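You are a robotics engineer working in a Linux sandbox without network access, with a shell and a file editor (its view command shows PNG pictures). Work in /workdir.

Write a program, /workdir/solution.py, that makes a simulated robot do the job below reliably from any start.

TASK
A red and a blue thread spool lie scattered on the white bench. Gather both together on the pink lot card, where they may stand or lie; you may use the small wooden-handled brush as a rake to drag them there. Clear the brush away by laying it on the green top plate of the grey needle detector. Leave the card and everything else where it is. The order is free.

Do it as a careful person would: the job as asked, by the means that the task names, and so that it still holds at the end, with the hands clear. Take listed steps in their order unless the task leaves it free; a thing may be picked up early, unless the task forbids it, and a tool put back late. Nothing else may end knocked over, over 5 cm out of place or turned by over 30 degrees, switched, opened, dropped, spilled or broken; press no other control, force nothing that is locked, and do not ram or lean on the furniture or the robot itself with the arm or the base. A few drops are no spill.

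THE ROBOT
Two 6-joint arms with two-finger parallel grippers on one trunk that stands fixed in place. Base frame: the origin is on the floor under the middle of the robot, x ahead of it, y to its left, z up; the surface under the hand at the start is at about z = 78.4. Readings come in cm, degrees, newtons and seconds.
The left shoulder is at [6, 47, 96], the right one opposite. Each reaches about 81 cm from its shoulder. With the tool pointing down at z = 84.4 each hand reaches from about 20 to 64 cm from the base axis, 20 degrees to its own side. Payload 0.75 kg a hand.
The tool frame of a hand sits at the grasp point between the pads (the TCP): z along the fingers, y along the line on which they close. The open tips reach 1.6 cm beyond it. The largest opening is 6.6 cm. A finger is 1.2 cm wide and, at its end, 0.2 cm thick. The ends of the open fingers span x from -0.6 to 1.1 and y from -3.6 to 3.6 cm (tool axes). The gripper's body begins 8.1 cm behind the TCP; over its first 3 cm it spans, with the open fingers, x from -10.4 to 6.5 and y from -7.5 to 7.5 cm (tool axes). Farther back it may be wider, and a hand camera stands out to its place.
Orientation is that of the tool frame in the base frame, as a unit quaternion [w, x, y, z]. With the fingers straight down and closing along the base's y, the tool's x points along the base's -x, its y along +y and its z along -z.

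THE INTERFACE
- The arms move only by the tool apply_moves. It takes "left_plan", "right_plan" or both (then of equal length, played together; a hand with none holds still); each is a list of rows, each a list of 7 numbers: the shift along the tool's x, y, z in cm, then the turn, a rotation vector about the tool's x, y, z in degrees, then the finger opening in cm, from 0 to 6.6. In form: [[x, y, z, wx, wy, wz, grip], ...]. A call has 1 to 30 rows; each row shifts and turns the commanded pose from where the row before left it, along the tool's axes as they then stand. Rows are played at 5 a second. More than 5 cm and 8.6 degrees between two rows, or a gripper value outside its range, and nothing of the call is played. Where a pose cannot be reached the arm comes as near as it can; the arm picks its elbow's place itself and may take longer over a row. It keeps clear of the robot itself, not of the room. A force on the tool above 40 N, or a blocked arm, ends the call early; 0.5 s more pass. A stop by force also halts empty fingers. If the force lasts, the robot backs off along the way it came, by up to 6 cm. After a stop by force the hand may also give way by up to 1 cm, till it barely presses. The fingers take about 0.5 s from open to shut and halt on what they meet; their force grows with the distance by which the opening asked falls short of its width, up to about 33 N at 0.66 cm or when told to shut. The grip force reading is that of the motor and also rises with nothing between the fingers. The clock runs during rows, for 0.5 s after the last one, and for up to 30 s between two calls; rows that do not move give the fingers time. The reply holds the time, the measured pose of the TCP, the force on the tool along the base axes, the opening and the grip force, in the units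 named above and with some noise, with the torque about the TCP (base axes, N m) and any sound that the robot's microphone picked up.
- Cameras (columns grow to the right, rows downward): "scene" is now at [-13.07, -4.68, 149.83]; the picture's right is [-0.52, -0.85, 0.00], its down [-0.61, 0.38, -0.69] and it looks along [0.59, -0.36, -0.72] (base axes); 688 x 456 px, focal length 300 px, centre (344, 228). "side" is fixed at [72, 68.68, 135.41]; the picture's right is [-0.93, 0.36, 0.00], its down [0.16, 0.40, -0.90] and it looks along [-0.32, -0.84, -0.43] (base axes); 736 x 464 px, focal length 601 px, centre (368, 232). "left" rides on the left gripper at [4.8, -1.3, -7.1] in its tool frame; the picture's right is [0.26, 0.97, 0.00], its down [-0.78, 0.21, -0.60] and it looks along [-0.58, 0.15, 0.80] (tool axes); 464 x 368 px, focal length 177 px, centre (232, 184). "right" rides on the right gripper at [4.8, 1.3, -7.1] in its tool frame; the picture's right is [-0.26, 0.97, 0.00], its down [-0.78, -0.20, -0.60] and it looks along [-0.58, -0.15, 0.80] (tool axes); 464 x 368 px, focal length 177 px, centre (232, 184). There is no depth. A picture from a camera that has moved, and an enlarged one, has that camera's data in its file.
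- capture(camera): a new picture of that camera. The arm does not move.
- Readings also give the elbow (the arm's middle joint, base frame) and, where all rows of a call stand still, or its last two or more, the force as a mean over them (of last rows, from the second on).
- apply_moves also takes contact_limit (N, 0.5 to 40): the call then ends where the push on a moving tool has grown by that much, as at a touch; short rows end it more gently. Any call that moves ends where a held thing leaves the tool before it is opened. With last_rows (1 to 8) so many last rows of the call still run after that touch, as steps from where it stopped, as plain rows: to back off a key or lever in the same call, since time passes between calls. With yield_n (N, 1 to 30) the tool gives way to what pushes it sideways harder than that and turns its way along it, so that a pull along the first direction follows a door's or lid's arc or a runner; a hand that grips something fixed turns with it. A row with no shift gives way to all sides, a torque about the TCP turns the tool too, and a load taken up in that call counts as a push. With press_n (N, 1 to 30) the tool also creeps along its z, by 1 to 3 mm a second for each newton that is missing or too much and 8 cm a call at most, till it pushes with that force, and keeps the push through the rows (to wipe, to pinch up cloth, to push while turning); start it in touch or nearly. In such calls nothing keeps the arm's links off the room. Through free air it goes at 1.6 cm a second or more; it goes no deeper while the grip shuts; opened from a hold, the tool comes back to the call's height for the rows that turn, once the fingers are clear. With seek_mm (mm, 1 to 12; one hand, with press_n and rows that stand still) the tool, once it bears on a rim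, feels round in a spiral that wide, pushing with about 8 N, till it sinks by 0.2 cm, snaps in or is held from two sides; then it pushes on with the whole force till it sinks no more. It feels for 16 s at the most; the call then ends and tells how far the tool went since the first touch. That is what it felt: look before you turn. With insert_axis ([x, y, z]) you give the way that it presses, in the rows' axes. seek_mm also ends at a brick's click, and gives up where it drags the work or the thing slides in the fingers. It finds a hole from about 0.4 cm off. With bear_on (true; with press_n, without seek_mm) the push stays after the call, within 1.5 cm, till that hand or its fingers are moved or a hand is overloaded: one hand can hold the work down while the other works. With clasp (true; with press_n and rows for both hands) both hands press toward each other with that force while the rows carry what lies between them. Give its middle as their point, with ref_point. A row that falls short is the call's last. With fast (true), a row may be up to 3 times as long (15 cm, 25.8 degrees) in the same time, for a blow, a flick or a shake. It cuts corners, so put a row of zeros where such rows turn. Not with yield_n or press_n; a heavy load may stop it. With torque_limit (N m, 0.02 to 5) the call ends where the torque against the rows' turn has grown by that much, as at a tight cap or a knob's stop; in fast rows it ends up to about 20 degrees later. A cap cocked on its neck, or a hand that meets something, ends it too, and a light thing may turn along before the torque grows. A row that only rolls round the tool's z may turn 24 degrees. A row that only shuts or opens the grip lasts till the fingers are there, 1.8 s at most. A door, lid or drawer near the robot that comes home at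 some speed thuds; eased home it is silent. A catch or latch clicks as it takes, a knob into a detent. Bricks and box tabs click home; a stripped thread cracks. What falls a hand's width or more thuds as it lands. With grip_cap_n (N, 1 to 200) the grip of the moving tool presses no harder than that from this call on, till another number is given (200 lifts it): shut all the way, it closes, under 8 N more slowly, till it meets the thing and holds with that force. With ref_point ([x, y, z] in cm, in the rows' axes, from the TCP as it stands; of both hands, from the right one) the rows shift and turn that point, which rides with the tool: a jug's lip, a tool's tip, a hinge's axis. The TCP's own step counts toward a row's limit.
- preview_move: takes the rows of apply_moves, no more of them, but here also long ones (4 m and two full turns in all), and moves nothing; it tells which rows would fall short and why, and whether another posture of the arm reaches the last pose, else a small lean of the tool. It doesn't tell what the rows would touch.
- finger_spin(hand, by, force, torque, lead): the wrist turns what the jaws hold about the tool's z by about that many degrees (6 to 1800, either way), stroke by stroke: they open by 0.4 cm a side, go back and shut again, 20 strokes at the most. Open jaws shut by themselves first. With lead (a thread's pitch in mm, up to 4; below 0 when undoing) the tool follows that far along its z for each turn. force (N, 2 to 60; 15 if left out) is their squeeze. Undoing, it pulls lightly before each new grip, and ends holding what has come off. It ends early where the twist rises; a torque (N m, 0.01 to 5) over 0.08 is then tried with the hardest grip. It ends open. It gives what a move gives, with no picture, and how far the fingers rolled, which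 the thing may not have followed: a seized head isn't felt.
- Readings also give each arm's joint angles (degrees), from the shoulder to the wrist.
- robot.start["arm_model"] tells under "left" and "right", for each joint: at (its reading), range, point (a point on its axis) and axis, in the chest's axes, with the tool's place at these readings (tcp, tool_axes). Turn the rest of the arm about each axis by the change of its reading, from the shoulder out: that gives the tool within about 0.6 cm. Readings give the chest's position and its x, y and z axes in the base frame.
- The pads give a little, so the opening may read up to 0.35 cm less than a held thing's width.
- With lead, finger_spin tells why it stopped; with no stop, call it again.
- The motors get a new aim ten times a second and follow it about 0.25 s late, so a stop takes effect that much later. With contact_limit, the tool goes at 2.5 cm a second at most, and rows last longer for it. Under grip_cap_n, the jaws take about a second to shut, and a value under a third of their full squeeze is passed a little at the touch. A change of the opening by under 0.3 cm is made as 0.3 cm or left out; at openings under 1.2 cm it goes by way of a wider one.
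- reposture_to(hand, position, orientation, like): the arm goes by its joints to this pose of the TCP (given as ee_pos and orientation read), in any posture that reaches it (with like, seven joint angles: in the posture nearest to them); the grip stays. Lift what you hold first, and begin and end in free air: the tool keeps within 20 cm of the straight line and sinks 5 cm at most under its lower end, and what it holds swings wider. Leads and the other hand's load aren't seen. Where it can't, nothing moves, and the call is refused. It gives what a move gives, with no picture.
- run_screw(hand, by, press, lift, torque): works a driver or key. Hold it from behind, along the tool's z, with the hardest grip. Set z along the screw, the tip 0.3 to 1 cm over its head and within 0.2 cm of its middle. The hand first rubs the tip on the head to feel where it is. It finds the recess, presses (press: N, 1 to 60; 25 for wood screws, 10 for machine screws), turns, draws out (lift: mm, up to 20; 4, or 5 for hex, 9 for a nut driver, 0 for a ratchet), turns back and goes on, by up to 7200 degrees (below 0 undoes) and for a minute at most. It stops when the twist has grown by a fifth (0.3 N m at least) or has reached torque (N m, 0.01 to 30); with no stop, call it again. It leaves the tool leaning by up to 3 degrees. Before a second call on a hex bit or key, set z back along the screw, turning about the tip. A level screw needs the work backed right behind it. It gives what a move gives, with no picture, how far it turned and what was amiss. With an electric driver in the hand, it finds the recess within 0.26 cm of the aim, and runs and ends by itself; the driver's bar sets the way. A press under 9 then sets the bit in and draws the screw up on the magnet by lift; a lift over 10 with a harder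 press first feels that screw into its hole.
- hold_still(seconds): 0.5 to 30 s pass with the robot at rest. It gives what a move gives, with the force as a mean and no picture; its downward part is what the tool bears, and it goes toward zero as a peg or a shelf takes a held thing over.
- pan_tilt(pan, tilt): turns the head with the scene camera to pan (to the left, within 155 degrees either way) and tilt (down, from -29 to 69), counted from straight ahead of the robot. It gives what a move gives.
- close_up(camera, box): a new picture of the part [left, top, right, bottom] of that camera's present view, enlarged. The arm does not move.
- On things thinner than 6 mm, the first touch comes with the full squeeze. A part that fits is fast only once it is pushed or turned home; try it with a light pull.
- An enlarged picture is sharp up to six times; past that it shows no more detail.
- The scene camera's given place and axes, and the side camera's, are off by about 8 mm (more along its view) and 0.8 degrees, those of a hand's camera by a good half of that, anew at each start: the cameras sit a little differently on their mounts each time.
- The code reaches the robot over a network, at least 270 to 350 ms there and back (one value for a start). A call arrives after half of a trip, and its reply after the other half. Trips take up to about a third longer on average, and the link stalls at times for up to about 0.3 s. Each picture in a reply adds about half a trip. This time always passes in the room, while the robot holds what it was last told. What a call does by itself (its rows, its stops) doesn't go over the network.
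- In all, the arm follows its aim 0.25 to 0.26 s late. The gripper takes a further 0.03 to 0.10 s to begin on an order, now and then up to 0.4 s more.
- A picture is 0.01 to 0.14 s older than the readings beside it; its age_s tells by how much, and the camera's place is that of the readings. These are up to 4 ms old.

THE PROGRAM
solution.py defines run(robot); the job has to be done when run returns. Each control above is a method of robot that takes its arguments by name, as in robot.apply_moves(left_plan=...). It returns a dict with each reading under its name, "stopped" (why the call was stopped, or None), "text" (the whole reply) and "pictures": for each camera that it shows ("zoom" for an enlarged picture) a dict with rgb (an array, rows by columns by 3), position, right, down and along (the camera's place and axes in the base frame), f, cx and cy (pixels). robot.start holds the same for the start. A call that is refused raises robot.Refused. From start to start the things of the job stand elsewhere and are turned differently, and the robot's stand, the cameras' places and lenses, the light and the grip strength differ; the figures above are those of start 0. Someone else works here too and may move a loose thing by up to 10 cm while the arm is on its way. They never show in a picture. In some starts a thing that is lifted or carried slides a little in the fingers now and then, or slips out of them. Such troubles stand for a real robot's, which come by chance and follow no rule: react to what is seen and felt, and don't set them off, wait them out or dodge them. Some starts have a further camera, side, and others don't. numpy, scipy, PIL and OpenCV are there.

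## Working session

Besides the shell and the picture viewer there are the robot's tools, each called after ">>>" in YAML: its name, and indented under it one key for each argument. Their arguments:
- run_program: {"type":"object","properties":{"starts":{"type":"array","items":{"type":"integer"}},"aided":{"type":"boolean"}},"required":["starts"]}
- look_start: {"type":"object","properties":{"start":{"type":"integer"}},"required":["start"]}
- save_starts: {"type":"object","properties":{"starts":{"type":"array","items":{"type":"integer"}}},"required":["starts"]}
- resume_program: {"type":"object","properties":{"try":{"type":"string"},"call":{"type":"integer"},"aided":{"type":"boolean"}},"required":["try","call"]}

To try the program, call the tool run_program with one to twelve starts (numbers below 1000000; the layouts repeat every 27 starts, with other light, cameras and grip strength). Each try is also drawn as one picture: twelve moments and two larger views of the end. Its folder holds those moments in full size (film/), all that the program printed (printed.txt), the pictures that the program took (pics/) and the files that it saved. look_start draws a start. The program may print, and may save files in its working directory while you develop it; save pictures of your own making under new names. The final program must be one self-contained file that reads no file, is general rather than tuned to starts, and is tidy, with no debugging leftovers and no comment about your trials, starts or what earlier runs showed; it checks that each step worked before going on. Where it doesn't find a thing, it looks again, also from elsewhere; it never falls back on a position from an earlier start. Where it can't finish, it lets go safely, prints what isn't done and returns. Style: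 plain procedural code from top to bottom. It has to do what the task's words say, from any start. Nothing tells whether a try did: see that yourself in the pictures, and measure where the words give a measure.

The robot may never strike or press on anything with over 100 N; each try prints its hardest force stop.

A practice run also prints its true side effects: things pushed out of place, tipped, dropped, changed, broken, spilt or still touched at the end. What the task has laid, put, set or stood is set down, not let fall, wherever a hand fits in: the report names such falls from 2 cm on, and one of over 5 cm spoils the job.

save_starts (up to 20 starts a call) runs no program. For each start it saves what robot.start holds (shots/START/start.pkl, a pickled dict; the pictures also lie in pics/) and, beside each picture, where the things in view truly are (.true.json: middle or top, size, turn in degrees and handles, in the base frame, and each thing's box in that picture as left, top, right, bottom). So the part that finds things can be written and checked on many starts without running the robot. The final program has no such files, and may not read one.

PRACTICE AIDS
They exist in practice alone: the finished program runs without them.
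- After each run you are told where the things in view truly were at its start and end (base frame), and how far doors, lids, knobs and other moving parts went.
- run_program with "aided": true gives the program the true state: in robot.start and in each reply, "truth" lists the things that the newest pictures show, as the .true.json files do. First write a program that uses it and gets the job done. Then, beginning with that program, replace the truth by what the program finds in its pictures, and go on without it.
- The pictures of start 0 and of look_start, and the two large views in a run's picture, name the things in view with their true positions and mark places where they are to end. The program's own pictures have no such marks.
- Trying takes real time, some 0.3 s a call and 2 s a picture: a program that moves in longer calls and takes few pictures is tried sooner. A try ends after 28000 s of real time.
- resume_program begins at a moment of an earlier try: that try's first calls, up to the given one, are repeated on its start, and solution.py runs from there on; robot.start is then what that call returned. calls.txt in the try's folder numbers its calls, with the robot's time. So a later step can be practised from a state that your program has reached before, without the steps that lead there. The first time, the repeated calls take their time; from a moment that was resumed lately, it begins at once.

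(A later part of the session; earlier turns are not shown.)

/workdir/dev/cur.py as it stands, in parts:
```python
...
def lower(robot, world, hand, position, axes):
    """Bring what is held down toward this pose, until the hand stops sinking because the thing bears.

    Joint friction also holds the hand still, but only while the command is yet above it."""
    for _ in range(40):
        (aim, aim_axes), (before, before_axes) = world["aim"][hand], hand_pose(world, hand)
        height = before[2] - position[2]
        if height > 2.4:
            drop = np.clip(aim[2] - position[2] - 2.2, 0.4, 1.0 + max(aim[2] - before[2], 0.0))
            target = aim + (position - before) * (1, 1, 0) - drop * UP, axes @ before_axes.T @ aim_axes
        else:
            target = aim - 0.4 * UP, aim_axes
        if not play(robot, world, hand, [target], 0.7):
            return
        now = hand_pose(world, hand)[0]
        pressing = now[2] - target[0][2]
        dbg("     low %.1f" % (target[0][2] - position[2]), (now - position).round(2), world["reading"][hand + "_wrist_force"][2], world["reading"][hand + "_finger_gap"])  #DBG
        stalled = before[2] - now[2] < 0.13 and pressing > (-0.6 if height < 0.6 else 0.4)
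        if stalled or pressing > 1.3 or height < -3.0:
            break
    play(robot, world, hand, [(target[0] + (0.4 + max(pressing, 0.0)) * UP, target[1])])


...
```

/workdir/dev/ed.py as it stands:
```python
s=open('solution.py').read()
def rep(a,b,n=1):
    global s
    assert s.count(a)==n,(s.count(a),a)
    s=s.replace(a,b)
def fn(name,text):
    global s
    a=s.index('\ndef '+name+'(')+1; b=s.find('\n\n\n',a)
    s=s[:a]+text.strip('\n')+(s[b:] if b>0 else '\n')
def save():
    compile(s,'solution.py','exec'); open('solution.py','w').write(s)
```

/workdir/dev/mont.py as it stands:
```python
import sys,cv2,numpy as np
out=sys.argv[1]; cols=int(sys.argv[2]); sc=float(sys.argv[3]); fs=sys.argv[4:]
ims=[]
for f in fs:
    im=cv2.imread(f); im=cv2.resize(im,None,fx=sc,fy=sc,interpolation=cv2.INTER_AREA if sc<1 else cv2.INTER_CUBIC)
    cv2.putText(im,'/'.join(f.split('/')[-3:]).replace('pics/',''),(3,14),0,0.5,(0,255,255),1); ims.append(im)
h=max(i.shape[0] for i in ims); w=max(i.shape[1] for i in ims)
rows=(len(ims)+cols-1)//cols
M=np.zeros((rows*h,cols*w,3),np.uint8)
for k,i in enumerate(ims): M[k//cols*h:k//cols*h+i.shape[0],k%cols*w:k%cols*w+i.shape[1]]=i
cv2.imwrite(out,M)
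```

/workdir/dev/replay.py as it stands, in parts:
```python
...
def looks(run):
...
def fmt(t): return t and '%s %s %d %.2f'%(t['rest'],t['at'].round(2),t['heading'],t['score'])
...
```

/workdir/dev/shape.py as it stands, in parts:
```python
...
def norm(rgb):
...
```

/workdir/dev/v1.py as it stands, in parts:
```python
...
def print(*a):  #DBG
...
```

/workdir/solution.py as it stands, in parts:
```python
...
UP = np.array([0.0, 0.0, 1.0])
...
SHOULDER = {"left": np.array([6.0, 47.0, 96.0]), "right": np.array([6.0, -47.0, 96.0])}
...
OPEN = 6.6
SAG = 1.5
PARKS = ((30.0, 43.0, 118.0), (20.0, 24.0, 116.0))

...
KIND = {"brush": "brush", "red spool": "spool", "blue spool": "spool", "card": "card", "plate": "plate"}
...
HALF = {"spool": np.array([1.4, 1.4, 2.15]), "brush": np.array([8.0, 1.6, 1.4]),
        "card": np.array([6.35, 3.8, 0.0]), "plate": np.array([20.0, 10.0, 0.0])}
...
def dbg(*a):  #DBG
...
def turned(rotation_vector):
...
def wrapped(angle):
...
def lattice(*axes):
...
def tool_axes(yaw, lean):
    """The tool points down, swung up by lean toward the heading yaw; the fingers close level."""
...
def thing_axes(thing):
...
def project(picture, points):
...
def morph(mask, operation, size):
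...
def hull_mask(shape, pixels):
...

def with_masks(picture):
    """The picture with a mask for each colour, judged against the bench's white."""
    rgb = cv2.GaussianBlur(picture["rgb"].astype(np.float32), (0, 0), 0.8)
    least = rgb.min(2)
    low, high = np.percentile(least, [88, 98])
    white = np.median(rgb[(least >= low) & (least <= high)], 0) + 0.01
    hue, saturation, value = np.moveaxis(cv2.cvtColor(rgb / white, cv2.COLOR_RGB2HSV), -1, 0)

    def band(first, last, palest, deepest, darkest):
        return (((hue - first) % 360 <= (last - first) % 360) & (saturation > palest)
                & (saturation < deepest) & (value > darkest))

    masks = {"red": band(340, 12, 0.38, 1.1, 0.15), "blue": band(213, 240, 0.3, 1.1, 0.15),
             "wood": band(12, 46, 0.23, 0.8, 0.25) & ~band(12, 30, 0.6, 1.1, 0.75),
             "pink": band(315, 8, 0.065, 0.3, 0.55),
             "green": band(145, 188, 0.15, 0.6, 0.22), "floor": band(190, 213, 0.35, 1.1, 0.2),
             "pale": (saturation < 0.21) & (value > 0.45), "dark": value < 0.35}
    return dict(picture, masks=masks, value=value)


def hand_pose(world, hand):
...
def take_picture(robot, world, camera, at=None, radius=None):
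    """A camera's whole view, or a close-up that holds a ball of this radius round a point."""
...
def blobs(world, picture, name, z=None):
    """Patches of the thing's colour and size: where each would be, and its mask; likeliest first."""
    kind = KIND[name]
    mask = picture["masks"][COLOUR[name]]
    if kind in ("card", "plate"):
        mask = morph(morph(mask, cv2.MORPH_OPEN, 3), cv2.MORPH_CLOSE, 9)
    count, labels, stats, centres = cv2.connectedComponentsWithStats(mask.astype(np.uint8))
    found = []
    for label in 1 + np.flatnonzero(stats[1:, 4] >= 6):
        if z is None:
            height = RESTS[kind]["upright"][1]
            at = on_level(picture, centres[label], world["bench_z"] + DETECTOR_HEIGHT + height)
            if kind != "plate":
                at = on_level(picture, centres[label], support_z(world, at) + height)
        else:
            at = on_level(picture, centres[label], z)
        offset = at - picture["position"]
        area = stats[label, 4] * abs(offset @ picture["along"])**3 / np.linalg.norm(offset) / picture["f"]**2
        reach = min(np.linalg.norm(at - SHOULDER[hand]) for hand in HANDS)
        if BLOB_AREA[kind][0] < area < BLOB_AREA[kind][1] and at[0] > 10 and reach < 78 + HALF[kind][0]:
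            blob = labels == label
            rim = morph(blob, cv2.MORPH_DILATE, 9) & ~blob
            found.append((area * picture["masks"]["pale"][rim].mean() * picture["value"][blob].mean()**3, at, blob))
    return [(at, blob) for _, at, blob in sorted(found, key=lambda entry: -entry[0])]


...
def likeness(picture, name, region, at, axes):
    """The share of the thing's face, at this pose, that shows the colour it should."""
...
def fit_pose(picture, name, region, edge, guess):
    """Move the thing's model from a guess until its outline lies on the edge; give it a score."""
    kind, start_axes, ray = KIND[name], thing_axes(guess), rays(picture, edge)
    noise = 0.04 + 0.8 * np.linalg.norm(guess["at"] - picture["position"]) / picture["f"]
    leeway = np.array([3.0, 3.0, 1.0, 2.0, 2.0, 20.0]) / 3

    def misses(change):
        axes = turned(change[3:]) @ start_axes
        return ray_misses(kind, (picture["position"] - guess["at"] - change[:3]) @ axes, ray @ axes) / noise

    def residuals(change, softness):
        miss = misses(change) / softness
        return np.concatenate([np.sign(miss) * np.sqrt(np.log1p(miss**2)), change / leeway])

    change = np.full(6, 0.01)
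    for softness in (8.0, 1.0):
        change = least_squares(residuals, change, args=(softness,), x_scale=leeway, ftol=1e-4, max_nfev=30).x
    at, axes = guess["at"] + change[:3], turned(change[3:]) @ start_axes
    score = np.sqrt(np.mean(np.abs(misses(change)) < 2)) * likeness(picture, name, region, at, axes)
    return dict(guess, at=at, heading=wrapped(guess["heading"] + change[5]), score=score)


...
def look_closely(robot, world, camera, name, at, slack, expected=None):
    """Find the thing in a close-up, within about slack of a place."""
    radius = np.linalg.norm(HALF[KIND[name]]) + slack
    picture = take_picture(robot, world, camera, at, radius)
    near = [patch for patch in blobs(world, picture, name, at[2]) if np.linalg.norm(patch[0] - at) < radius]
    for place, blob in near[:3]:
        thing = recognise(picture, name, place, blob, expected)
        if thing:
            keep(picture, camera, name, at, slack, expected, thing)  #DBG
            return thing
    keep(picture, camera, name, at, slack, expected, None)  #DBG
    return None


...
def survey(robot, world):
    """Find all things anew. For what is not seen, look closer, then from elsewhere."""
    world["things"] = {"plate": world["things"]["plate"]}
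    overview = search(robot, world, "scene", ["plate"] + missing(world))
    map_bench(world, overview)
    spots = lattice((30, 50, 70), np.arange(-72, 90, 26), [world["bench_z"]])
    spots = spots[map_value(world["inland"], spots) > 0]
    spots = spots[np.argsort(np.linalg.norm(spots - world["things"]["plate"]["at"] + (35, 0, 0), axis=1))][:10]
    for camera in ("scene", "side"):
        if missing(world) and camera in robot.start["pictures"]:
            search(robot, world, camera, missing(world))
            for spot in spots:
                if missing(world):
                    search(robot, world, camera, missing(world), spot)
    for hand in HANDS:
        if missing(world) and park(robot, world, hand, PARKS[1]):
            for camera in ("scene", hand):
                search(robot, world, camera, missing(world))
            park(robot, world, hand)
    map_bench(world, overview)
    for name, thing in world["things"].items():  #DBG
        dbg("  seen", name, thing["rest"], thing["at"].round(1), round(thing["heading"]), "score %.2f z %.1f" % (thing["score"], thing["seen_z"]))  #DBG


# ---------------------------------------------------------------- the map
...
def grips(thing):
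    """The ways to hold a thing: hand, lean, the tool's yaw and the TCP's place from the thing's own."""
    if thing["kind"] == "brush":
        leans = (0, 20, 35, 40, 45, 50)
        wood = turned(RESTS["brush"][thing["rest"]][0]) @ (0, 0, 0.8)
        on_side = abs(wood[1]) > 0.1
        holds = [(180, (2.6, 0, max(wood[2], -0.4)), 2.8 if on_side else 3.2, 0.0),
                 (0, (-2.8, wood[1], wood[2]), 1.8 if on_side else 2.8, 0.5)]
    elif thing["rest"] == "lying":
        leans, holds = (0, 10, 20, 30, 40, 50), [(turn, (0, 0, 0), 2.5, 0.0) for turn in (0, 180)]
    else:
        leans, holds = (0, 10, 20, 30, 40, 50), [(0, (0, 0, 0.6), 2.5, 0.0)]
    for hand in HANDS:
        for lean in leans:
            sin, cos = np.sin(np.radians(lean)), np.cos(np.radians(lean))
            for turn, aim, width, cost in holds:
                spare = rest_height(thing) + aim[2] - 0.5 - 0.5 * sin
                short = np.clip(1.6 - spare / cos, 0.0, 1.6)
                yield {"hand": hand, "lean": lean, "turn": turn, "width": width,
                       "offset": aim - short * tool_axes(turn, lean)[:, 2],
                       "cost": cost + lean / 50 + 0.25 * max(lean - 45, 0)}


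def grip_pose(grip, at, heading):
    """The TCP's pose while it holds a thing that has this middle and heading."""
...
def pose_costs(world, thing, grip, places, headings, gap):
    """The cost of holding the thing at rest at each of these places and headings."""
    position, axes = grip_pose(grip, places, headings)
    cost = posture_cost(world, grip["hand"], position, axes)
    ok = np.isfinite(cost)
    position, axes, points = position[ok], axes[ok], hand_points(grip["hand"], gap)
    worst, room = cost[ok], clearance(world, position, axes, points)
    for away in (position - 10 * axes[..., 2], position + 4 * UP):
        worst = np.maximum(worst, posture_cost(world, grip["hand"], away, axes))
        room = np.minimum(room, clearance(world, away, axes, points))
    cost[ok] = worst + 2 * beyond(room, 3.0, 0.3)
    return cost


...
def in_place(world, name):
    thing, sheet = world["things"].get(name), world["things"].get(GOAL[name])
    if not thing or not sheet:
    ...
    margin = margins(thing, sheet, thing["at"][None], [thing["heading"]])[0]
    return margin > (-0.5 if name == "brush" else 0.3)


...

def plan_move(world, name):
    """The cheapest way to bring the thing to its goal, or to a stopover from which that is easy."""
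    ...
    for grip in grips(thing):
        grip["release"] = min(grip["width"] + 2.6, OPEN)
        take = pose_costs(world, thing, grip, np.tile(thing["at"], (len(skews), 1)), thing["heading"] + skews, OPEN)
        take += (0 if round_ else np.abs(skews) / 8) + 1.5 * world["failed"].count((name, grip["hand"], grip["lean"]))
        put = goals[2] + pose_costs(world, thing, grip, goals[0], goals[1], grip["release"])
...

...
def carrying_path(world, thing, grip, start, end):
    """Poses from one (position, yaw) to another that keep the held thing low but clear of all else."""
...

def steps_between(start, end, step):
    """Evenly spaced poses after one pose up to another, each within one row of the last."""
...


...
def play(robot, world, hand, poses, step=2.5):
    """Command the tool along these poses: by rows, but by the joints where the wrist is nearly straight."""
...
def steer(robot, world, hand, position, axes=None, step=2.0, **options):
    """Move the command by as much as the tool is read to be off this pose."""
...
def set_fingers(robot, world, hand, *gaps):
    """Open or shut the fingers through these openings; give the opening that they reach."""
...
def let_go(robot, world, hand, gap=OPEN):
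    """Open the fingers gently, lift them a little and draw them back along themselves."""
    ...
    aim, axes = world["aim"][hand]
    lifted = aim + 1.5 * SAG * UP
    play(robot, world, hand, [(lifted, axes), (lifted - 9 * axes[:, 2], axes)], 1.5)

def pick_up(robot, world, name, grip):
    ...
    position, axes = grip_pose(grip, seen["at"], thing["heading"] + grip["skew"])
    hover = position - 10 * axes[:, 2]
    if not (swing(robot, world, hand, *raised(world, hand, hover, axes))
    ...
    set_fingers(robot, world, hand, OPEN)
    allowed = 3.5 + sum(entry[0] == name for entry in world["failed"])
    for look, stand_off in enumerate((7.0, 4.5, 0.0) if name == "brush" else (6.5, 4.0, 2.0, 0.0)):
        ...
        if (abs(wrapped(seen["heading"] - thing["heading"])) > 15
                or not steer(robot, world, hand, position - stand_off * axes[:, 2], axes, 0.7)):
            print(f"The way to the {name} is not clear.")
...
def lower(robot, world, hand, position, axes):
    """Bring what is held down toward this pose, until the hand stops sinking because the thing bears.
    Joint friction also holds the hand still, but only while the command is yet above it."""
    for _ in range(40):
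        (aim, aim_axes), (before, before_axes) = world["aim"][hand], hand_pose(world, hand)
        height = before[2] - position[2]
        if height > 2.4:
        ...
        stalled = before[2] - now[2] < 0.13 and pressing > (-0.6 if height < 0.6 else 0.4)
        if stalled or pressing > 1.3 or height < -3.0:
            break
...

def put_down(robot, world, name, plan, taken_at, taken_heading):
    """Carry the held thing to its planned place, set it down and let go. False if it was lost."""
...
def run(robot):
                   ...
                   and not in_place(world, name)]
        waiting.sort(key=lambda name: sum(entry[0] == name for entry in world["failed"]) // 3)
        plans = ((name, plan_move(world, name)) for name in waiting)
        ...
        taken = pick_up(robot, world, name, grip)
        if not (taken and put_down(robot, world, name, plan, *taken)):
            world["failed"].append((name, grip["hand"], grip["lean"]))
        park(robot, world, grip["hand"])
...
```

View /tmp/m.png

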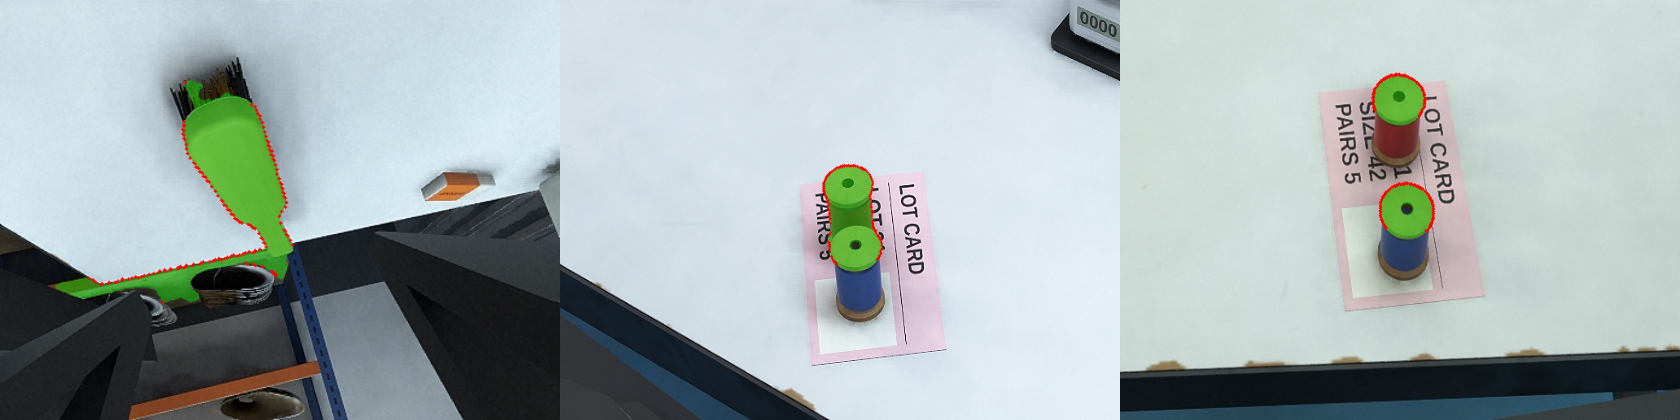

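```bash
cd /workdir && python3 - <<'E'
import sys; sys.path.insert(0,'dev')
from ed import *
rep('SAG = 1.5\n','SAG_PER_CM = 0.06\n')
rep('''def with_masks(picture):''','''def box_mask(picture, thing, slack):
    """The part of the picture that a box round the thing covers."""
    box = lattice(*[(-h - slack, h + slack) for h in HALF[thing["kind"]]])
    return hull_mask(picture["value"].shape, project(picture, thing["at"] + box @ thing_axes(thing).T))


def with_masks(picture):''')
rep('''    for name, thing in world["things"].items():
        box = lattice(*[(-h - 0.3, h + 0.3) for h in HALF[KIND[name]]])
        known |= hull_mask(shape, project(picture, thing["at"] + box @ thing_axes(thing).T))
''','''    for thing in world["things"].values():
        known |= box_mask(picture, thing, 0.3)
''')
rep('''    picture = take_picture(robot, world, camera, at, radius)
    near =''','''    picture = take_picture(robot, world, camera, at, radius)
    if expected:
        picture["masks"]["wood"] &= box_mask(picture, expected, slack / 2)
    near =''')
rep('''            rim = morph(blob, cv2.MORPH_DILATE, 9) & ~blob
            found.append((area * picture["masks"]["pale"][rim].mean() * picture["value"][blob].mean()**3, at, blob))
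''','''            rim = morph(blob, cv2.MORPH_DILATE, 9) & ~blob
            found.append((area * ground[rim].mean() * picture["value"][blob].mean()**3, at, blob))
''')
rep('''    found = []
    for label in 1''','''    ground, found = picture["masks"]["pale"] | picture["masks"]["green"], []
    for label in 1''')
rep('''    score = np.sqrt(np.mean(np.abs(misses(change)) < 2)) * likeness(picture, name, region, at, axes)
''','''    miss = np.abs(misses(change))
    own_edge = miss < (0.7 / noise if kind == "spool" else np.inf)
    score = np.sqrt(np.sum(miss < 2) / max(own_edge.sum(), 30)) * likeness(picture, name, region, at, axes)
''')
rep('''                       "offset": aim - short * tool_axes(turn, lean)[:, 2],
                       "cost": cost + lean / 50 + 0.25 * max(lean - 45, 0)}
''','''                       "offset": aim - short * tool_axes(turn, lean)[:, 2],
                       "way_out": -turned((0, min(lean - 18, 0), 0))[:, 2], "release": min(width + 2.6, OPEN),
                       "cost": cost + abs(lean - 18) / 50 + 0.25 * max(lean - 45, 0)}
''')
rep('''        grip["release"] = min(grip["width"] + 2.6, OPEN)
''','')
rep('for away in (position - 10 * axes[..., 2], position + 4 * UP):','for away in (position + 10 * axes @ grip["way_out"], position + 4 * UP):')
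rep('hover = position - 10 * axes[:, 2]','hover = position + 10 * axes @ grip["way_out"]')
rep('position - stand_off * axes[:, 2], axes, 0.7','position + stand_off * axes @ grip["way_out"], axes, 0.7')
rep('''def plan_move(world, name):''','''def failures(world, name):
    """The hands and leans that have failed on the thing where it is now."""
    at = world["things"][name]["at"]
    return [(grip["hand"], grip["lean"]) for place, grip in world["failed"] if np.linalg.norm(place - at) < 2]


def plan_move(world, name):''')
rep('1.5 * world["failed"].count((name, grip["hand"], grip["lean"]))','1.5 * failures(world, name).count((grip["hand"], grip["lean"]))')
rep('allowed = 3.5 + sum(entry[0] == name for entry in world["failed"])','allowed = 3.5 + len(failures(world, name))')
rep('sum(entry[0] == name for entry in world["failed"]) // 3','len(failures(world, name)) // 3')
rep('world["failed"].append((name, grip["hand"], grip["lean"]))','world["failed"].append((world["things"][name]["at"], grip))')
rep('''def steps_between(''','''def sag(hand, position):
    """By how much the tool may hang below its command while it rises."""
    return SAG_PER_CM * np.linalg.norm((position - SHOULDER[hand])[:2]) * UP


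def steps_between(''')
rep('lifted = aim + 1.5 * SAG * UP','lifted = aim + sag(hand, aim)')
rep('''    for _ in range(40):
        (aim, aim_axes), (before''','''    for _ in range(40):
        push = world["reading"][hand + "_wrist_force"][2]
        (aim, aim_axes), (before''')
rep('''        if stalled or pressing > 1.3 or height < -3.0:''','''        if stalled or world["reading"][hand + "_wrist_force"][2] > 16 or pressing > 1.3 or height < -3.0:''')
rep('''        push = world["reading"][hand + "_wrist_force"][2]
''','')
fn('put_down','''
def carry(robot, world, thing, grip, at, heading):
    """Carry the held thing to just above a place and heading. False if it did not get there."""
    hand = grip["hand"]
    position, axes = hand_pose(world, hand)
    start = position + 2.0 * UP, np.degrees(np.arctan2(-axes[0, 1], axes[1, 1]))
    end = grip_pose(grip, at, heading)[0] + 3.5 * UP, heading + grip["turn"]
    path = carrying_path(world, thing, grip, start, end)
    dbg("    path z", np.round([p[2] - position[2] for p, _ in path]))  #DBG
    arrived = play(robot, world, hand, [(position + sag(hand, position), axes) for position, axes in path])
    dbg("    carried", (hand_pose(world, hand)[0] - end[0]).round(1), world["reading"][hand + "_finger_gap"], np.round(world["reading"][hand + "_joint angles"]))  #DBG
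    return arrived and np.linalg.norm((hand_pose(world, hand)[0] - end[0])[:2]) < 2.5


def put_down(robot, world, name, plan, taken):
    """Set the held thing down at its planned place, or else where it was taken. True if as planned."""
    grip, thing, hand = plan["grip"], world["things"][name], plan["grip"]["hand"]
    at, heading = plan["at"] + world["shift"][hand], plan["heading"]
    arrived = carry(robot, world, thing, grip, at, heading)
    if set_fingers(robot, world, hand, 0.0) < 0.5:
        print(f"The {name} slipped from the fingers.")
        steer(robot, world, hand, hand_pose(world, hand)[0] + 8 * UP)
        return False
    if not arrived:
        print(f"The way with the {name} is blocked.")
        at, heading = taken
        carry(robot, world, thing, grip, at, heading)
    elif plan["onto"] == "card":
        card = world["things"]["card"]
        expected = dict(card, at=card["at"] + world["shift"][hand])
        seen = look_closely(robot, world, hand, "card", expected["at"], 3.0, expected)
        dbg("    sheet", seen and ((seen["at"] - expected["at"]).round(1), round(wrapped(seen["heading"] - card["heading"])), round(seen["score"], 2)))  #DBG
        if seen and np.linalg.norm(seen["at"] - expected["at"]) < 3.0:
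            turn = wrapped(2 * (seen["heading"] - card["heading"])) / 2
            at = seen["at"] + turned(turn * UP) @ (plan["at"] - card["at"])
    lower(robot, world, hand, *grip_pose(grip, at, heading))
    let_go(robot, world, hand, grip["release"])
    world["last_seen"][name] = at - world["shift"][hand]
    return arrived
''')
rep('put_down(robot, world, name, plan, *taken)','put_down(robot, world, name, plan, taken)')
rep('margin > (-0.5 if name','margin > (-1.0 if name')
save()
E
python3 -c "
from solution import *
print(-turned((0,-18,0))[:,2])"
python3 dev/replay.py 0.9 runs/009_start{1,4,7} | grep -v "start1.*scene brush\|plate"
```

```text
[ 0.30901699  0.         -0.95105652]
009_start1/pics/038_zoom.png right brush old None new upright [ 35.9  -27.54  77.94] 103 0.85 0.1s
009_start1/pics/133_zoom.png left blue spool old None new None 0.0s
009_start1/pics/150_zoom.png left blue spool old upright [37.33 16.93 79.04] 19 0.89 new upright [37.33 16.93 79.04] 19 0.89 0.1s
009_start4/pics/022_zoom.png left brush old None new None 0.0s
009_start4/pics/083_zoom.png left red spool old None new None 0.0s
009_start4/pics/177_zoom.png scene red spool old upright [34.22 53.06 80.79] 45 0.70 new upright [34.22 53.06 80.79] 45 0.70 0.3s
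009_start7/pics/061_zoom.png right red spool old None new None 0.0s
```

```bash
cd /workdir && python3 - <<'E'
import sys; sys.path.insert(0,'dev')
from ed import *
rep('if height > 2.4:','if height > 1.8:')
save()
E
```

```text
(no output)
```

>>> run_program:
  starts: [1,8,9,10,11,12,13,14]

```text
start 1: the program ran to its end; ended at 163 s after 122 calls; force stops 0; side effects: none; picture: runs/012_start1/film.png
truly, at the start (base frame, cm): thread spool middle [38.0, 17.5, 79.2], turned 59.0 degrees; lot card top [42.9, 4.3, 77.1], turned -55.0 degrees; thread spool middle [34.2, -4.4, 79.2], turned 88.0 degrees; suede brush middle [27.8, -25.1, 78.5], turned 94.0 degrees; detector plate top [76.2, -18.0, 85.2], turned -94.0 degrees; lot card middle [42.9, 4.3, 77.1], turned -52.0 degrees; eraser middle [53.3, -35.1, 77.6], turned -24.0 degrees; detector power key middle [62.5, -33.1, 82.0], slid to -0.0 (shut 0.0, open 0.2); detector test card middle [56.5, -7.7, 77.3], turned -88.0 degrees; count key middle [56.1, 3.1, 82.2], slid to -0.0 (shut 0.0, open 0.5); zero key middle [56.0, 1.1, 82.2], slid to -0.0 (shut 0.0, open 0.5); tally counter middle [56.1, 2.3, 79.5], turned -94.0 degrees; single boot upper from beside the counter middle [63.2, 17.5, 83.7]
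truly, at the end (base frame, cm): thread spool middle [40.3, 6.4, 79.3], turned 28.0 degrees; lot card top [43.0, 4.1, 77.1], turned -55.0 degrees; thread spool middle [43.1, 2.2, 79.3], turned 101.0 degrees; suede brush middle [75.5, -29.6, 86.7], turned 28.0 degrees; detector plate top [76.2, -18.0, 85.2], turned -94.0 degrees
truly, parts that move: detector power key slides from 0 (shut) to 2 (open) mm: -0 at the start, -0 to -0 on the way, -0 at the end; count key slides from 0 (shut) to 5 (open) mm: -0 at the start, -0 to -0 on the way, -0 at the end; zero key slides from 0 (shut) to 5 (open) mm: -0 at the start, -0 to -0 on the way, -0 at the end

start 8: the program ran to its end; ended at 301 s after 292 calls; force stops 0; side effects: none; picture: runs/012_start8/film.png
truly, at the start (base frame, cm): thread spool middle [50.0, 5.3, 79.6], turned -175.0 degrees; lot card top [40.1, -0.7, 77.6], turned 63.0 degrees; thread spool middle [28.3, 16.6, 79.6], turned -132.0 degrees; suede brush middle [30.2, -18.1, 78.9], turned -92.0 degrees; detector plate top [74.9, -12.7, 85.6], turned -93.0 degrees; lot card middle [40.1, -0.7, 77.5], turned 66.0 degrees; count key middle [58.4, 4.8, 82.6], slid to -0.0 (shut 0.0, open 0.5); zero key middle [58.2, 2.8, 82.6], slid to -0.0 (shut 0.0, open 0.5); tally counter middle [58.3, 4.0, 79.9], turned -95.0 degrees; single boot upper from beside the counter middle [65.8, 19.0, 84.1]; detector power key middle [61.3, -28.1, 82.4], slid to -0.0 (shut 0.0, open 0.2); eraser middle [54.6, -33.3, 78.1], turned -25.0 degrees; detector test card middle [58.5, -6.0, 77.7], turned -89.0 degrees
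truly, at the end (base frame, cm): thread spool middle [40.8, 2.0, 79.7], turned 129.0 degrees; lot card top [40.1, -0.7, 77.6], turned 63.0 degrees; thread spool middle [38.7, -2.7, 79.7], turned -140.0 degrees; suede brush middle [74.2, -24.2, 87.1], turned -149.0 degrees; detector plate top [74.9, -12.7, 85.6], turned -93.0 degrees
truly, parts that move: count key slides from 0 (shut) to 5 (open) mm: -0 at the start, -0 to -0 on the way, -0 at the end; zero key slides from 0 (shut) to 5 (open) mm: -0 at the start, -0 to -0 on the way, -0 at the end; detector power key slides from 0 (shut) to 2 (open) mm: -0 at the start, -0 to -0 on the way, -0 at the end

start 9: the program ran to its end; ended at 188 s after 142 calls; force stops 0; side effects: none; picture: runs/012_start9/film.png
truly, at the start (base frame, cm): thread spool middle [47.5, 70.4, 80.8], turned 45.0 degrees; lot card top [35.6, 44.4, 78.7], turned -131.0 degrees; thread spool middle [24.9, 62.4, 80.8], turned -120.0 degrees; suede brush middle [37.4, 26.0, 80.0], turned 10.0 degrees; detector plate top [79.4, 31.5, 86.8], turned -86.0 degrees; lot card middle [35.6, 44.4, 78.6], turned -128.0 degrees; zero key middle [57.0, 48.0, 83.7], slid to -0.0 (shut 0.0, open 0.5); count key middle [56.8, 49.9, 83.7], slid to -0.0 (shut 0.0, open 0.5); tally counter middle [56.9, 49.1, 81.0], turned -86.0 degrees; detector test card middle [58.5, 39.2, 78.9], turned -80.0 degrees; eraser middle [58.8, 11.7, 79.2], turned -16.0 degrees; single boot upper from beside the counter middle [62.0, 65.1, 85.3]
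truly, at the end (base frame, cm): thread spool middle [37.0, 46.3, 80.8], turned 56.0 degrees; lot card top [35.6, 44.4, 78.7], turned -131.0 degrees; thread spool middle [34.1, 42.8, 80.8], turned -171.0 degrees; suede brush middle [80.1, 45.5, 88.2], turned 2.0 degrees; detector plate top [79.4, 31.5, 86.8], turned -86.0 degrees; lot card middle [35.6, 44.4, 78.6], turned -128.0 degrees; zero key middle [57.0, 48.0, 83.7], slid to -0.0 (shut 0.0, open 0.5); count key middle [56.8, 49.9, 83.7], slid to -0.0 (shut 0.0, open 0.5); tied bundle of ten uppers middle [45.1, -84.4, 100.9], turned 3.0 degrees
truly, parts that move: zero key slides from 0 (shut) to 5 (open) mm: -0 at the start, -0 to -0 on the way, -0 at the end; count key slides from 0 (shut) to 5 (open) mm: -0 at the start, -0 to -0 on the way, -0 at the end; detector power key slides from 0 (shut) to 2 (open) mm: -0 at the start, -0 to -0 on the way, -0 at the end

start 10: the program ran to its end; ended at 320 s after 298 calls; force stops 0; side effects: none; picture: runs/012_start10/film.png
truly, at the start (base frame, cm): thread spool middle [37.9, 72.2, 79.4], turned -167.0 degrees; lot card top [32.4, 33.7, 77.4], turned -104.0 degrees; thread spool middle [35.7, 60.5, 79.4], turned 155.0 degrees; suede brush middle [45.8, 16.7, 78.7], turned 80.0 degrees; detector plate top [81.0, 33.2, 85.4], turned -84.0 degrees; lot card middle [32.4, 33.7, 77.3], turned -101.0 degrees; zero key middle [57.9, 48.6, 82.4], slid to -0.0 (shut 0.0, open 0.5); count key middle [57.6, 50.6, 82.4], slid to -0.0 (shut 0.0, open 0.5); tally counter middle [57.7, 49.8, 79.7], turned -84.0 degrees; detector test card middle [59.8, 40.0, 77.5], turned -78.0 degrees; eraser middle [61.3, 12.5, 77.9], turned -14.0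 degrees; single boot upper from beside the counter middle [62.2, 66.0, 83.9]
truly, at the end (base frame, cm): thread spool middle [33.0, 36.2, 79.5], turned 53.0 degrees; lot card top [32.4, 33.7, 77.4], turned -104.0 degrees; thread spool middle [31.7, 31.1, 79.5], turned 66.0 degrees; suede brush middle [80.5, 44.2, 86.9], turned 160.0 degrees; detector plate top [81.0, 33.2, 85.4], turned -84.0 degrees; lot card middle [32.4, 33.7, 77.3], turned -101.0 degrees
truly, parts that move: zero key slides from 0 (shut) to 5 (open) mm: -0 at the start, -0 to -0 on the way, -0 at the end; count key slides from 0 (shut) to 5 (open) mm: -0 at the start, -0 to -0 on the way, -0 at the end; detector power key slides from 0 (shut) to 2 (open) mm: -0 at the start, -0 to -0 on the way, -0 at the end

start 11: the program ran to its end; ended at 160 s after 121 calls; force stops 0; side effects: none; picture: runs/012_start11/film.png
truly, at the start (base frame, cm): thread spool middle [51.4, 22.1, 79.9], turned -10.0 degrees; lot card top [37.2, -0.2, 77.8], turned -2.0 degrees; thread spool middle [35.6, 7.5, 79.9], turned 94.0 degrees; suede brush middle [41.4, -35.8, 79.1], turned -34.0 degrees; detector plate top [77.6, -20.3, 85.9], turned -95.0 degrees; lot card middle [37.2, -0.2, 77.7], turned 1.0 degrees; count key middle [58.2, 1.3, 82.8], slid to -0.0 (shut 0.0, open 0.5); tally counter middle [58.1, 0.5, 80.1], turned -95.0 degrees; detector test card middle [58.2, -9.5, 78.0], turned -89.0 degrees; eraser middle [54.3, -36.8, 78.3], turned -25.0 degrees
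truly, at the end (base frame, cm): thread spool middle [39.3, 0.4, 79.9], turned -37.0 degrees; lot card top [37.3, -0.2, 77.8], turned -2.0 degrees; thread spool middle [34.3, -0.3, 79.9], turned 94.0 degrees; suede brush middle [76.3, -33.0, 87.3], turned 21.0 degrees; detector plate top [77.6, -20.3, 85.9], turned -95.0 degrees
truly, parts that move: count key slides from 0 (shut) to 5 (open) mm: -0 at the start, -0 to -0 on the way, -0 at the end; detector power key slides from 0 (shut) to 2 (open) mm: -0 at the start, -0 to -0 on the way, -0 at the end; zero key slides from 0 (shut) to 5 (open) mm: -0 at the start, -0 to -0 on the way, -0 at the end

start 12: the program ran to its end; ended at 160 s after 124 calls; force stops 0; side effects: none; picture: runs/012_start12/film.png
truly, at the start (base frame, cm): thread spool middle [46.0, 14.4, 79.2], turned 118.0 degrees; lot card top [31.5, -8.2, 77.1], turned 161.0 degrees; thread spool middle [37.3, 1.9, 79.2], turned -95.0 degrees; suede brush middle [47.5, -29.6, 78.4], turned 149.0 degrees; detector plate top [74.9, -20.5, 85.2], turned -92.0 degrees; lot card middle [31.5, -8.2, 77.1], turned 164.0 degrees; count key middle [54.2, -0.1, 82.2], slid to -0.0 (shut 0.0, open 0.5); zero key middle [54.1, -2.1, 82.2], slid to -0.0 (shut 0.0, open 0.5); tally counter middle [54.1, -0.9, 79.4], turned -92.0 degrees; detector test card middle [54.9, -11.0, 77.3], turned -86.0 degrees; single boot upper from beside the counter middle [60.7, 14.5, 83.7]; eraser middle [52.6, -38.4, 77.6], turned -22.0 degrees; detector power key middle [61.7, -36.2, 82.0], slid to -0.0 (shut 0.0, open 0.2)
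truly, at the end (base frame, cm): thread spool middle [34.0, -9.3, 79.2], turned 162.0 degrees; lot card top [31.5, -8.2, 77.1], turned 161.0 degrees; thread spool middle [28.7, -7.3, 79.2], turned -93.0 degrees; suede brush middle [74.4, -31.6, 86.6], turned -150.0 degrees; detector plate top [74.9, -20.5, 85.2], turned -92.0 degrees
truly, parts that move: count key slides from 0 (shut) to 5 (open) mm: -0 at the start, -0 to -0 on the way, -0 at the end; zero key slides from 0 (shut) to 5 (open) mm: -0 at the start, -0 to -0 on the way, -0 at the end; detector power key slides from 0 (shut) to 2 (open) mm: -0 at the start, -0 to -0 on the way, -0 at the end

start 13: the program ran to its end; ended at 218 s after 155 calls; force stops 0; side effects: none; picture: runs/012_start13/film.png
truly, at the start (base frame, cm): thread spool middle [45.5, 66.8, 80.2], turned -78.0 degrees; lot card top [42.3, 43.7, 78.1], turned -16.0 degrees; thread spool middle [22.5, 62.6, 80.2], turned -46.0 degrees; suede brush middle [30.8, 21.7, 79.5], turned 156.0 degrees; detector plate top [76.8, 35.1, 86.2], turned -83.0 degrees; lot card middle [42.3, 43.7, 78.1], turned -13.0 degrees; tied bundle of ten uppers middle [48.3, -82.4, 100.3], turned 6.0 degrees; count key middle [53.3, 52.4, 83.2], slid to -0.0 (shut 0.0, open 0.5); tally counter middle [53.4, 51.6, 80.5], turned -83.0 degrees; detector test card middle [55.6, 41.8, 78.3], turned -77.0 degrees
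truly, at the end (base frame, cm): thread spool middle [39.1, 44.5, 80.3], turned -109.0 degrees; lot card top [42.3, 43.7, 78.1], turned -16.0 degrees; thread spool middle [43.6, 42.8, 80.3], turned 148.0 degrees; suede brush middle [76.1, 46.3, 87.7], turned -10.0 degrees; detector plate top [76.8, 35.1, 86.2], turned -83.0 degrees; lot card middle [42.3, 43.7, 78.1], turned -13.0 degrees; count key middle [53.3, 52.4, 83.2], slid to -0.0 (shut 0.0, open 0.5); tied bundle of ten uppers middle [48.3, -82.4, 100.3], turned 6.0 degrees; tally counter middle [53.4, 51.6, 80.5], turned -83.0 degrees
truly, parts that move: count key slides from 0 (shut) to 5 (open) mm: -0 at the start, -0 to -0 on the way, -0 at the end; zero key slides from 0 (shut) to 5 (open) mm: -0 at the start, -0 to -0 on the way, -0 at the end; detector power key slides from 0 (shut) to 2 (open) mm: -0 at the start, -0 to -0 on the way, -0 at the end

start 14: the program ran to its end; ended at 186 s after 135 calls; force stops 0; side effects: none; picture: runs/012_start14/film.png
truly, at the start (base frame, cm): thread spool middle [51.3, 5.7, 79.4], turned 41.0 degrees; lot card top [33.3, -12.6, 77.3], turned 60.0 degrees; thread spool middle [30.3, 9.6, 79.4], turned 97.0 degrees; suede brush middle [37.8, -30.9, 78.7], turned 45.0 degrees; detector plate top [78.6, -29.1, 85.4], turned -95.0 degrees; top boot upper from the right pile of two middle [58.8, 78.5, 84.8]; bottom boot upper from the right pile of two middle [58.9, 78.4, 83.9]; leather offcut middle [44.2, 86.2, 77.4], turned -105.0 degrees; lot card middle [33.3, -12.6, 77.3], turned 63.0 degrees; leather offcut middle [49.6, 87.7, 77.4], turned -105.0 degrees; detector test card middle [59.2, -18.4, 77.5], turned -89.0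 degrees; eraser middle [55.3, -45.7, 77.9], turned -25.0 degrees; top boot upper from the left pile of two middle [57.5, 98.3, 84.8]; tally counter middle [59.1, -8.3, 79.7], turned -95.0 degrees; single boot upper from beside the glue smear middle [74.3, 48.7, 83.9]
truly, at the end (base frame, cm): thread spool middle [35.0, -10.0, 79.5], turned -20.0 degrees; lot card top [33.3, -12.6, 77.3], turned 60.0 degrees; thread spool middle [31.9, -14.7, 79.5], turned 78.0 degrees; suede brush middle [77.7, -41.3, 86.9], turned 24.0 degrees; detector plate top [78.6, -29.1, 85.4], turned -95.0 degrees
truly, parts that move: detector power key slides from 0 (shut) to 2 (open) mm: -0 at the start, -0 to -0 on the way, -0 at the end; zero key slides from 0 (shut) to 5 (open) mm: -0 at the start, -0 to -0 on the way, -0 at the end; count key slides from 0 (shut) to 5 (open) mm: -0 at the start, -0 to -0 on the way, -0 at the end
```

```bash
cd /workdir; cp solution.py dev/v2.py; python3 dev/rs.py 012
```

```text
012_start1 
  brush>plate r l40 t0 c4.4 g2.76 car [-0.4 0.2 2.8] 2.76 [ 10 50 0 42 17 52 -27]  low -0.2 [ 0.27 -0.09 0.46] 10.9 2.74 
  red>card l l20 t0 c0.1 g1.91 car [-0.6 0.5 0.1] 1.91 [49 42 0 70 1 51 -2] sheet[-0.6,-0.5,0.4],3,1.0  low -0.2 [-0.02 -0.03 -0.32] 8.1 1.91 
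  blue>card l l20 t0 c0.8 g1.96 car [-0.2 0.6 2.5] 1.96 [ 45 31 0 87 12 45 -32] sheet[-0.8,-0.8,1.1],4,1.0  low -0.8 [ 0.07 -0.07 -0.65] 10.7 1.96 DONE
012_start8 
  brush>plate r l45 t180 c3.7 g3.07 car [-0.4 -0 2.8] 3.07 [ 16 47 0 51 16 40 -23]  low 0.2 [ 0.23 -0.04 0.62] 10.5 3.07 
  red>card l l20 t0 c0.1 g2.04 car [-0.1 0.6 2.6] 2.04 [58 40 0 70 1 52 -2] sheet[2.,0.6,0.3],1,1.0  low -0.2 [ 0.15 -0.12 -0.06] 10.3 2.04 
  blue>card l l20 t0 c1.3 !look None tcp [48.51  6.94 86.09] !The blue spool is not where it was seen. 
  blue>card l l20 t0 c1.4 g2.07 car [0 0.4 2.9] 2.07 [ 51 35 0 77 12 51 -35] sheet[2.1,0.6,0.4],0,1.0  low -0.6 [ 0.25 -0.12 -0.21] 9.5 2.07 DONE
012_start9 
  brush>plate l l45 t0 c6.1 !look None tcp [30.45 23.94 86.25] !The brush is not where it was seen. 
  brush>plate l l45 t0 c6.1 g2.79 car [-0.3 -0.1 2.9] 2.79 [ 2 53 0 35 -2 48 3]  low 0.1 [ 0.1 0.09 -0.28] 6.2 2.79 
  red>card l l0 t0 c0.4 g1.99 car [-0.7 0.1 0.9] 1.98 [ 8 1 0 132 0 49 -1] sheet[0.1,-0.2,0.4],-2,1.0  low -1.0 [ 0.21 -0.01 -0.52] 21.1 1.98 
  blue>card l l20 t0 c0.4 g2.02 car [-0.1 0.2 1 ] 2.02 [ 12 -0 0 136 -27 36 72] sheet[0.5,0.6,0.5],-2,1.0  low -1.0 [ 0.67 0.02 -0.48] 19.3 2.0 ?seen blue spool upright [37.4 46.2 81.3] 51 score 0.79 z 81.2 DONE
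012_start10 
  brush>plate l l45 t180 c4.7 !The brush is not where it was seen. 
  brush>plate l l50 t180 c5.3 g3.07 car [-0.2 -0.2 2.9] 3.08 [ -4 55 0 36 25 46 -34]  low -0.2 [0.39 0.06 0.49] 10.6 3.08 
  red>card l l10 t0 c0.2 g2.04 car [-0.3 0.5 1.3] 2.04 [ 30 5 0 129 0 37 -0] sheet[-2.9,0.9,0.2],1,1.0  low -0.6 [ 0.19 -0.07 -0.14] 22.1 2.03 
  red>card l l10 t0 c0.2 g2.03 car [-0.5 0.4 1.4] 2.03 [ 31 5 0 128 -0 38 1] sheet[-3.1,1.4,0.],1,1.0  low -0.6 [ 0.21 -0.19 -0.06] 19.3 2.03 ?seen card upright [35.  32.  78.2] 79 score 0.75 z 78.1 
  blue>card l l20 t0 c0.4 g2.0 car [-0.5 0.3 1.4] 2.0 [ 10 8 0 128 27 48 -108] sheet[-2.4,0.7,0.4],1,0.99  low -0.6 [ 0.16 -0.06 -0.12] 21.5 2.0 
  red>card l l10 t0 c0.5 g2.0 car [ 0 -0.1 2 ] 2.0 [ 26 2 0 131 12 43 -73] sheet[-0.3,-0.3,0.3],2,1.0  low -1.0 [ 0.14 -0.21 -0.32] 24.9 2.0 DONE
012_start11 
  brush>plate r l45 t0 c4.7 g2.77 car [-0.3 0.1 3.1] 2.73 [ 8 45 0 52 13 40 -19]  low -0.2 [ 0.15 -0.08 -0.13] 8.3 2.73 
  red>card r l20 t0 c0.1 g2.07 car [-0.3 -0.3 0.6] 2.07 [58 35 0 82 1 46 -4] sheet[-0.6,-0.3,0.3],-4,1.0  low -0.2 [ 0.08 0.14 -0.21] 8.3 2.07 
  blue>card l l20 t0 c0.5 g2.07 car [-0.1 0.5 2.7] 1.99 [ 58 43 0 63 -17 62 55] sheet[-0.8,-0.,0.4],-2,1.0  low -0.2 [ 0. -0. -0.26] 7.7 1.99 DONE
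012_start12 
  brush>plate r l45 t180 c3.7 g3.07 car [-0.4 -0 2.8] 3.09 [ 7 44 0 56 24 41 -35]  low 0.6 [ 0.07 -0.08 0.6 ] 8.4 3.09 
  red>card r l20 t0 c0.1 g1.98 car [-0 -0.4 1 ] 1.98 [ 59 20 0 108 1 34 -2] sheet[-0.5,-0.1,0.1],-2,1.0  low -0.4 [ 0.13 0.42 -0.17] 10.7 1.94 
  blue>card l l30 t0 c1.1 g2.1 car [-0.1 0.4 2.9] 2.08 [ 70 51 0 52 -26 61 59] sheet[-0.6,-1.1,0.7],2,1.0  low -0.6 [-0.04 -0.12 -0.42] 9.0 2.08 DONE
012_start13 !mount None 
  brush>plate l l35 t180 c7.9 g3.08 !stop: stopped in row 1 (left hand): the held thing left the tool; the  car [-44.8 -26.6 -8.7] 0.0 [ 54 3 0 146 -80 19 109] !The brush slipped from the fingers. 
  brush>plate l l40 t0 c7.8 g2.69 car [-0.4 0.2 2.8] 2.65 [ -3 42 0 53 11 48 -18]  low -0.5 [ 0.04 0.05 -0.74] 7.3 2.65 
  red>card l l20 t0 c0.6 g1.99 car [-0.6 0.1 1.8] 1.95 [ 6 6 0 126 3 28 -7] sheet[0.3,0.6,0.3],1,1.0  low -1.0 [ 0.03 -0.1 -0.6 ] 13.3 1.99 
  blue>card l l40 t0 c3.6 g2.15 car [-0.1 0.2 1.2] 2.15 [ -15 3 0 139 70 34 -114] sheet[0.1,-0.4,0.4],1,1.0  low -0.9 [ 0.34 0.02 -0.36] 16.7 2.15 DONE
012_start14 
  brush>plate r l40 t0 c6.5 !look None tcp [ 34.01 -36.84  84.88] !The brush is not where it was seen. 
  brush>plate r l40 t0 c5.2 g2.74 car [-0.3 -0.2 2.7] 2.74 [ -0 52 0 39 16 54 -26]  low 0.2 [0.15 0.06 0.22] 8.3 2.74 
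  red>card r l20 t0 c0.1 g1.93 car [-0.2 -0.1 1 ] 1.93 [ 52 14 0 117 -1 30 2] sheet[-0.,-0.4,0.3],-2,1.0  low -0.6 [ 0.14 0.15 -0.37] 10.6 1.92 
  blue>card l l30 t0 c1.1 g2.08 car [0 0.4 2.9] 2.08 [ 57 57 0 39 25 68 -59] sheet[0.1,0.4,-0.3],1,1.0  low 0.4 [-0.08 0.12 -0.06] 7.1 2.08 DONE
```

```bash
cd /workdir && python3 - <<'E'
import sys; sys.path.insert(0,'dev')
from replay import *
for r in ('012_start8','012_start10'):
    L=[e for e in looks('runs/'+r) if e[3]=='card']
    print(r,len(L)); 
    for e in L[:12]: print('  ',e[0][-12:-9],e[2],e[4].round(1),fmt(e[-1]))
E
python3 dev/mont.py /tmp/m.png 3 0.8 runs/012_start8/pics/00{8,9}_*.png runs/012_start8/pics/010_*.png runs/012_start10/pics/00{8,9}_*.png runs/012_start10/pics/010_*.png
```

```text
012_start8 27
   040 left [35.9 -2.1 78.2] None
   046 right [39.   0.5 78.2] upright [41.13 -0.28 78.5 ] 64 1.00
   087 scene [41.3 -0.1 78.2] None
   092 scene [41.3 -0.1 78.2] None
   105 side [41.3 -0.1 78.2] None
   119 scene [41.3 -0.1 78.2] None
   121 left [35.9 -2.1 78.2] None
   122 left [41.3 -0.1 78.2] upright [37.71 -0.64 77.69] 64 1.00
   144 left [38.1 -1.2 77.4] upright [40.1  -0.59 77.76] 65 1.00
   163 scene [37.4 -0.4 78.2] None
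   168 scene [37.4 -0.4 78.2] None
   180 side [37.4 -0.4 78.2] None
012_start10 37
   015 scene [31.9 36.8 78.2] None
   021 scene [31.  38.3 78.2] None
   028 side [35.7 32.7 78.2] upright [34.47 32.4  77.94] 79 1.00
   041 scene [35.  32.1 78.2] None
   046 scene [35.  32.1 78.2] None
   048 scene [31.9 36.8 78.2] None
   054 scene [31.  38.3 78.2] None
   061 side [35.7 32.7 78.2] upright [34.49 32.39 77.95] 79 1.00
   099 scene [35.  32.1 78.2] None
   104 scene [35.  32.1 78.2] None
   106 scene [30.3 37.9 78.2] None
   112 scene [31.  38.3 78.2] None
```

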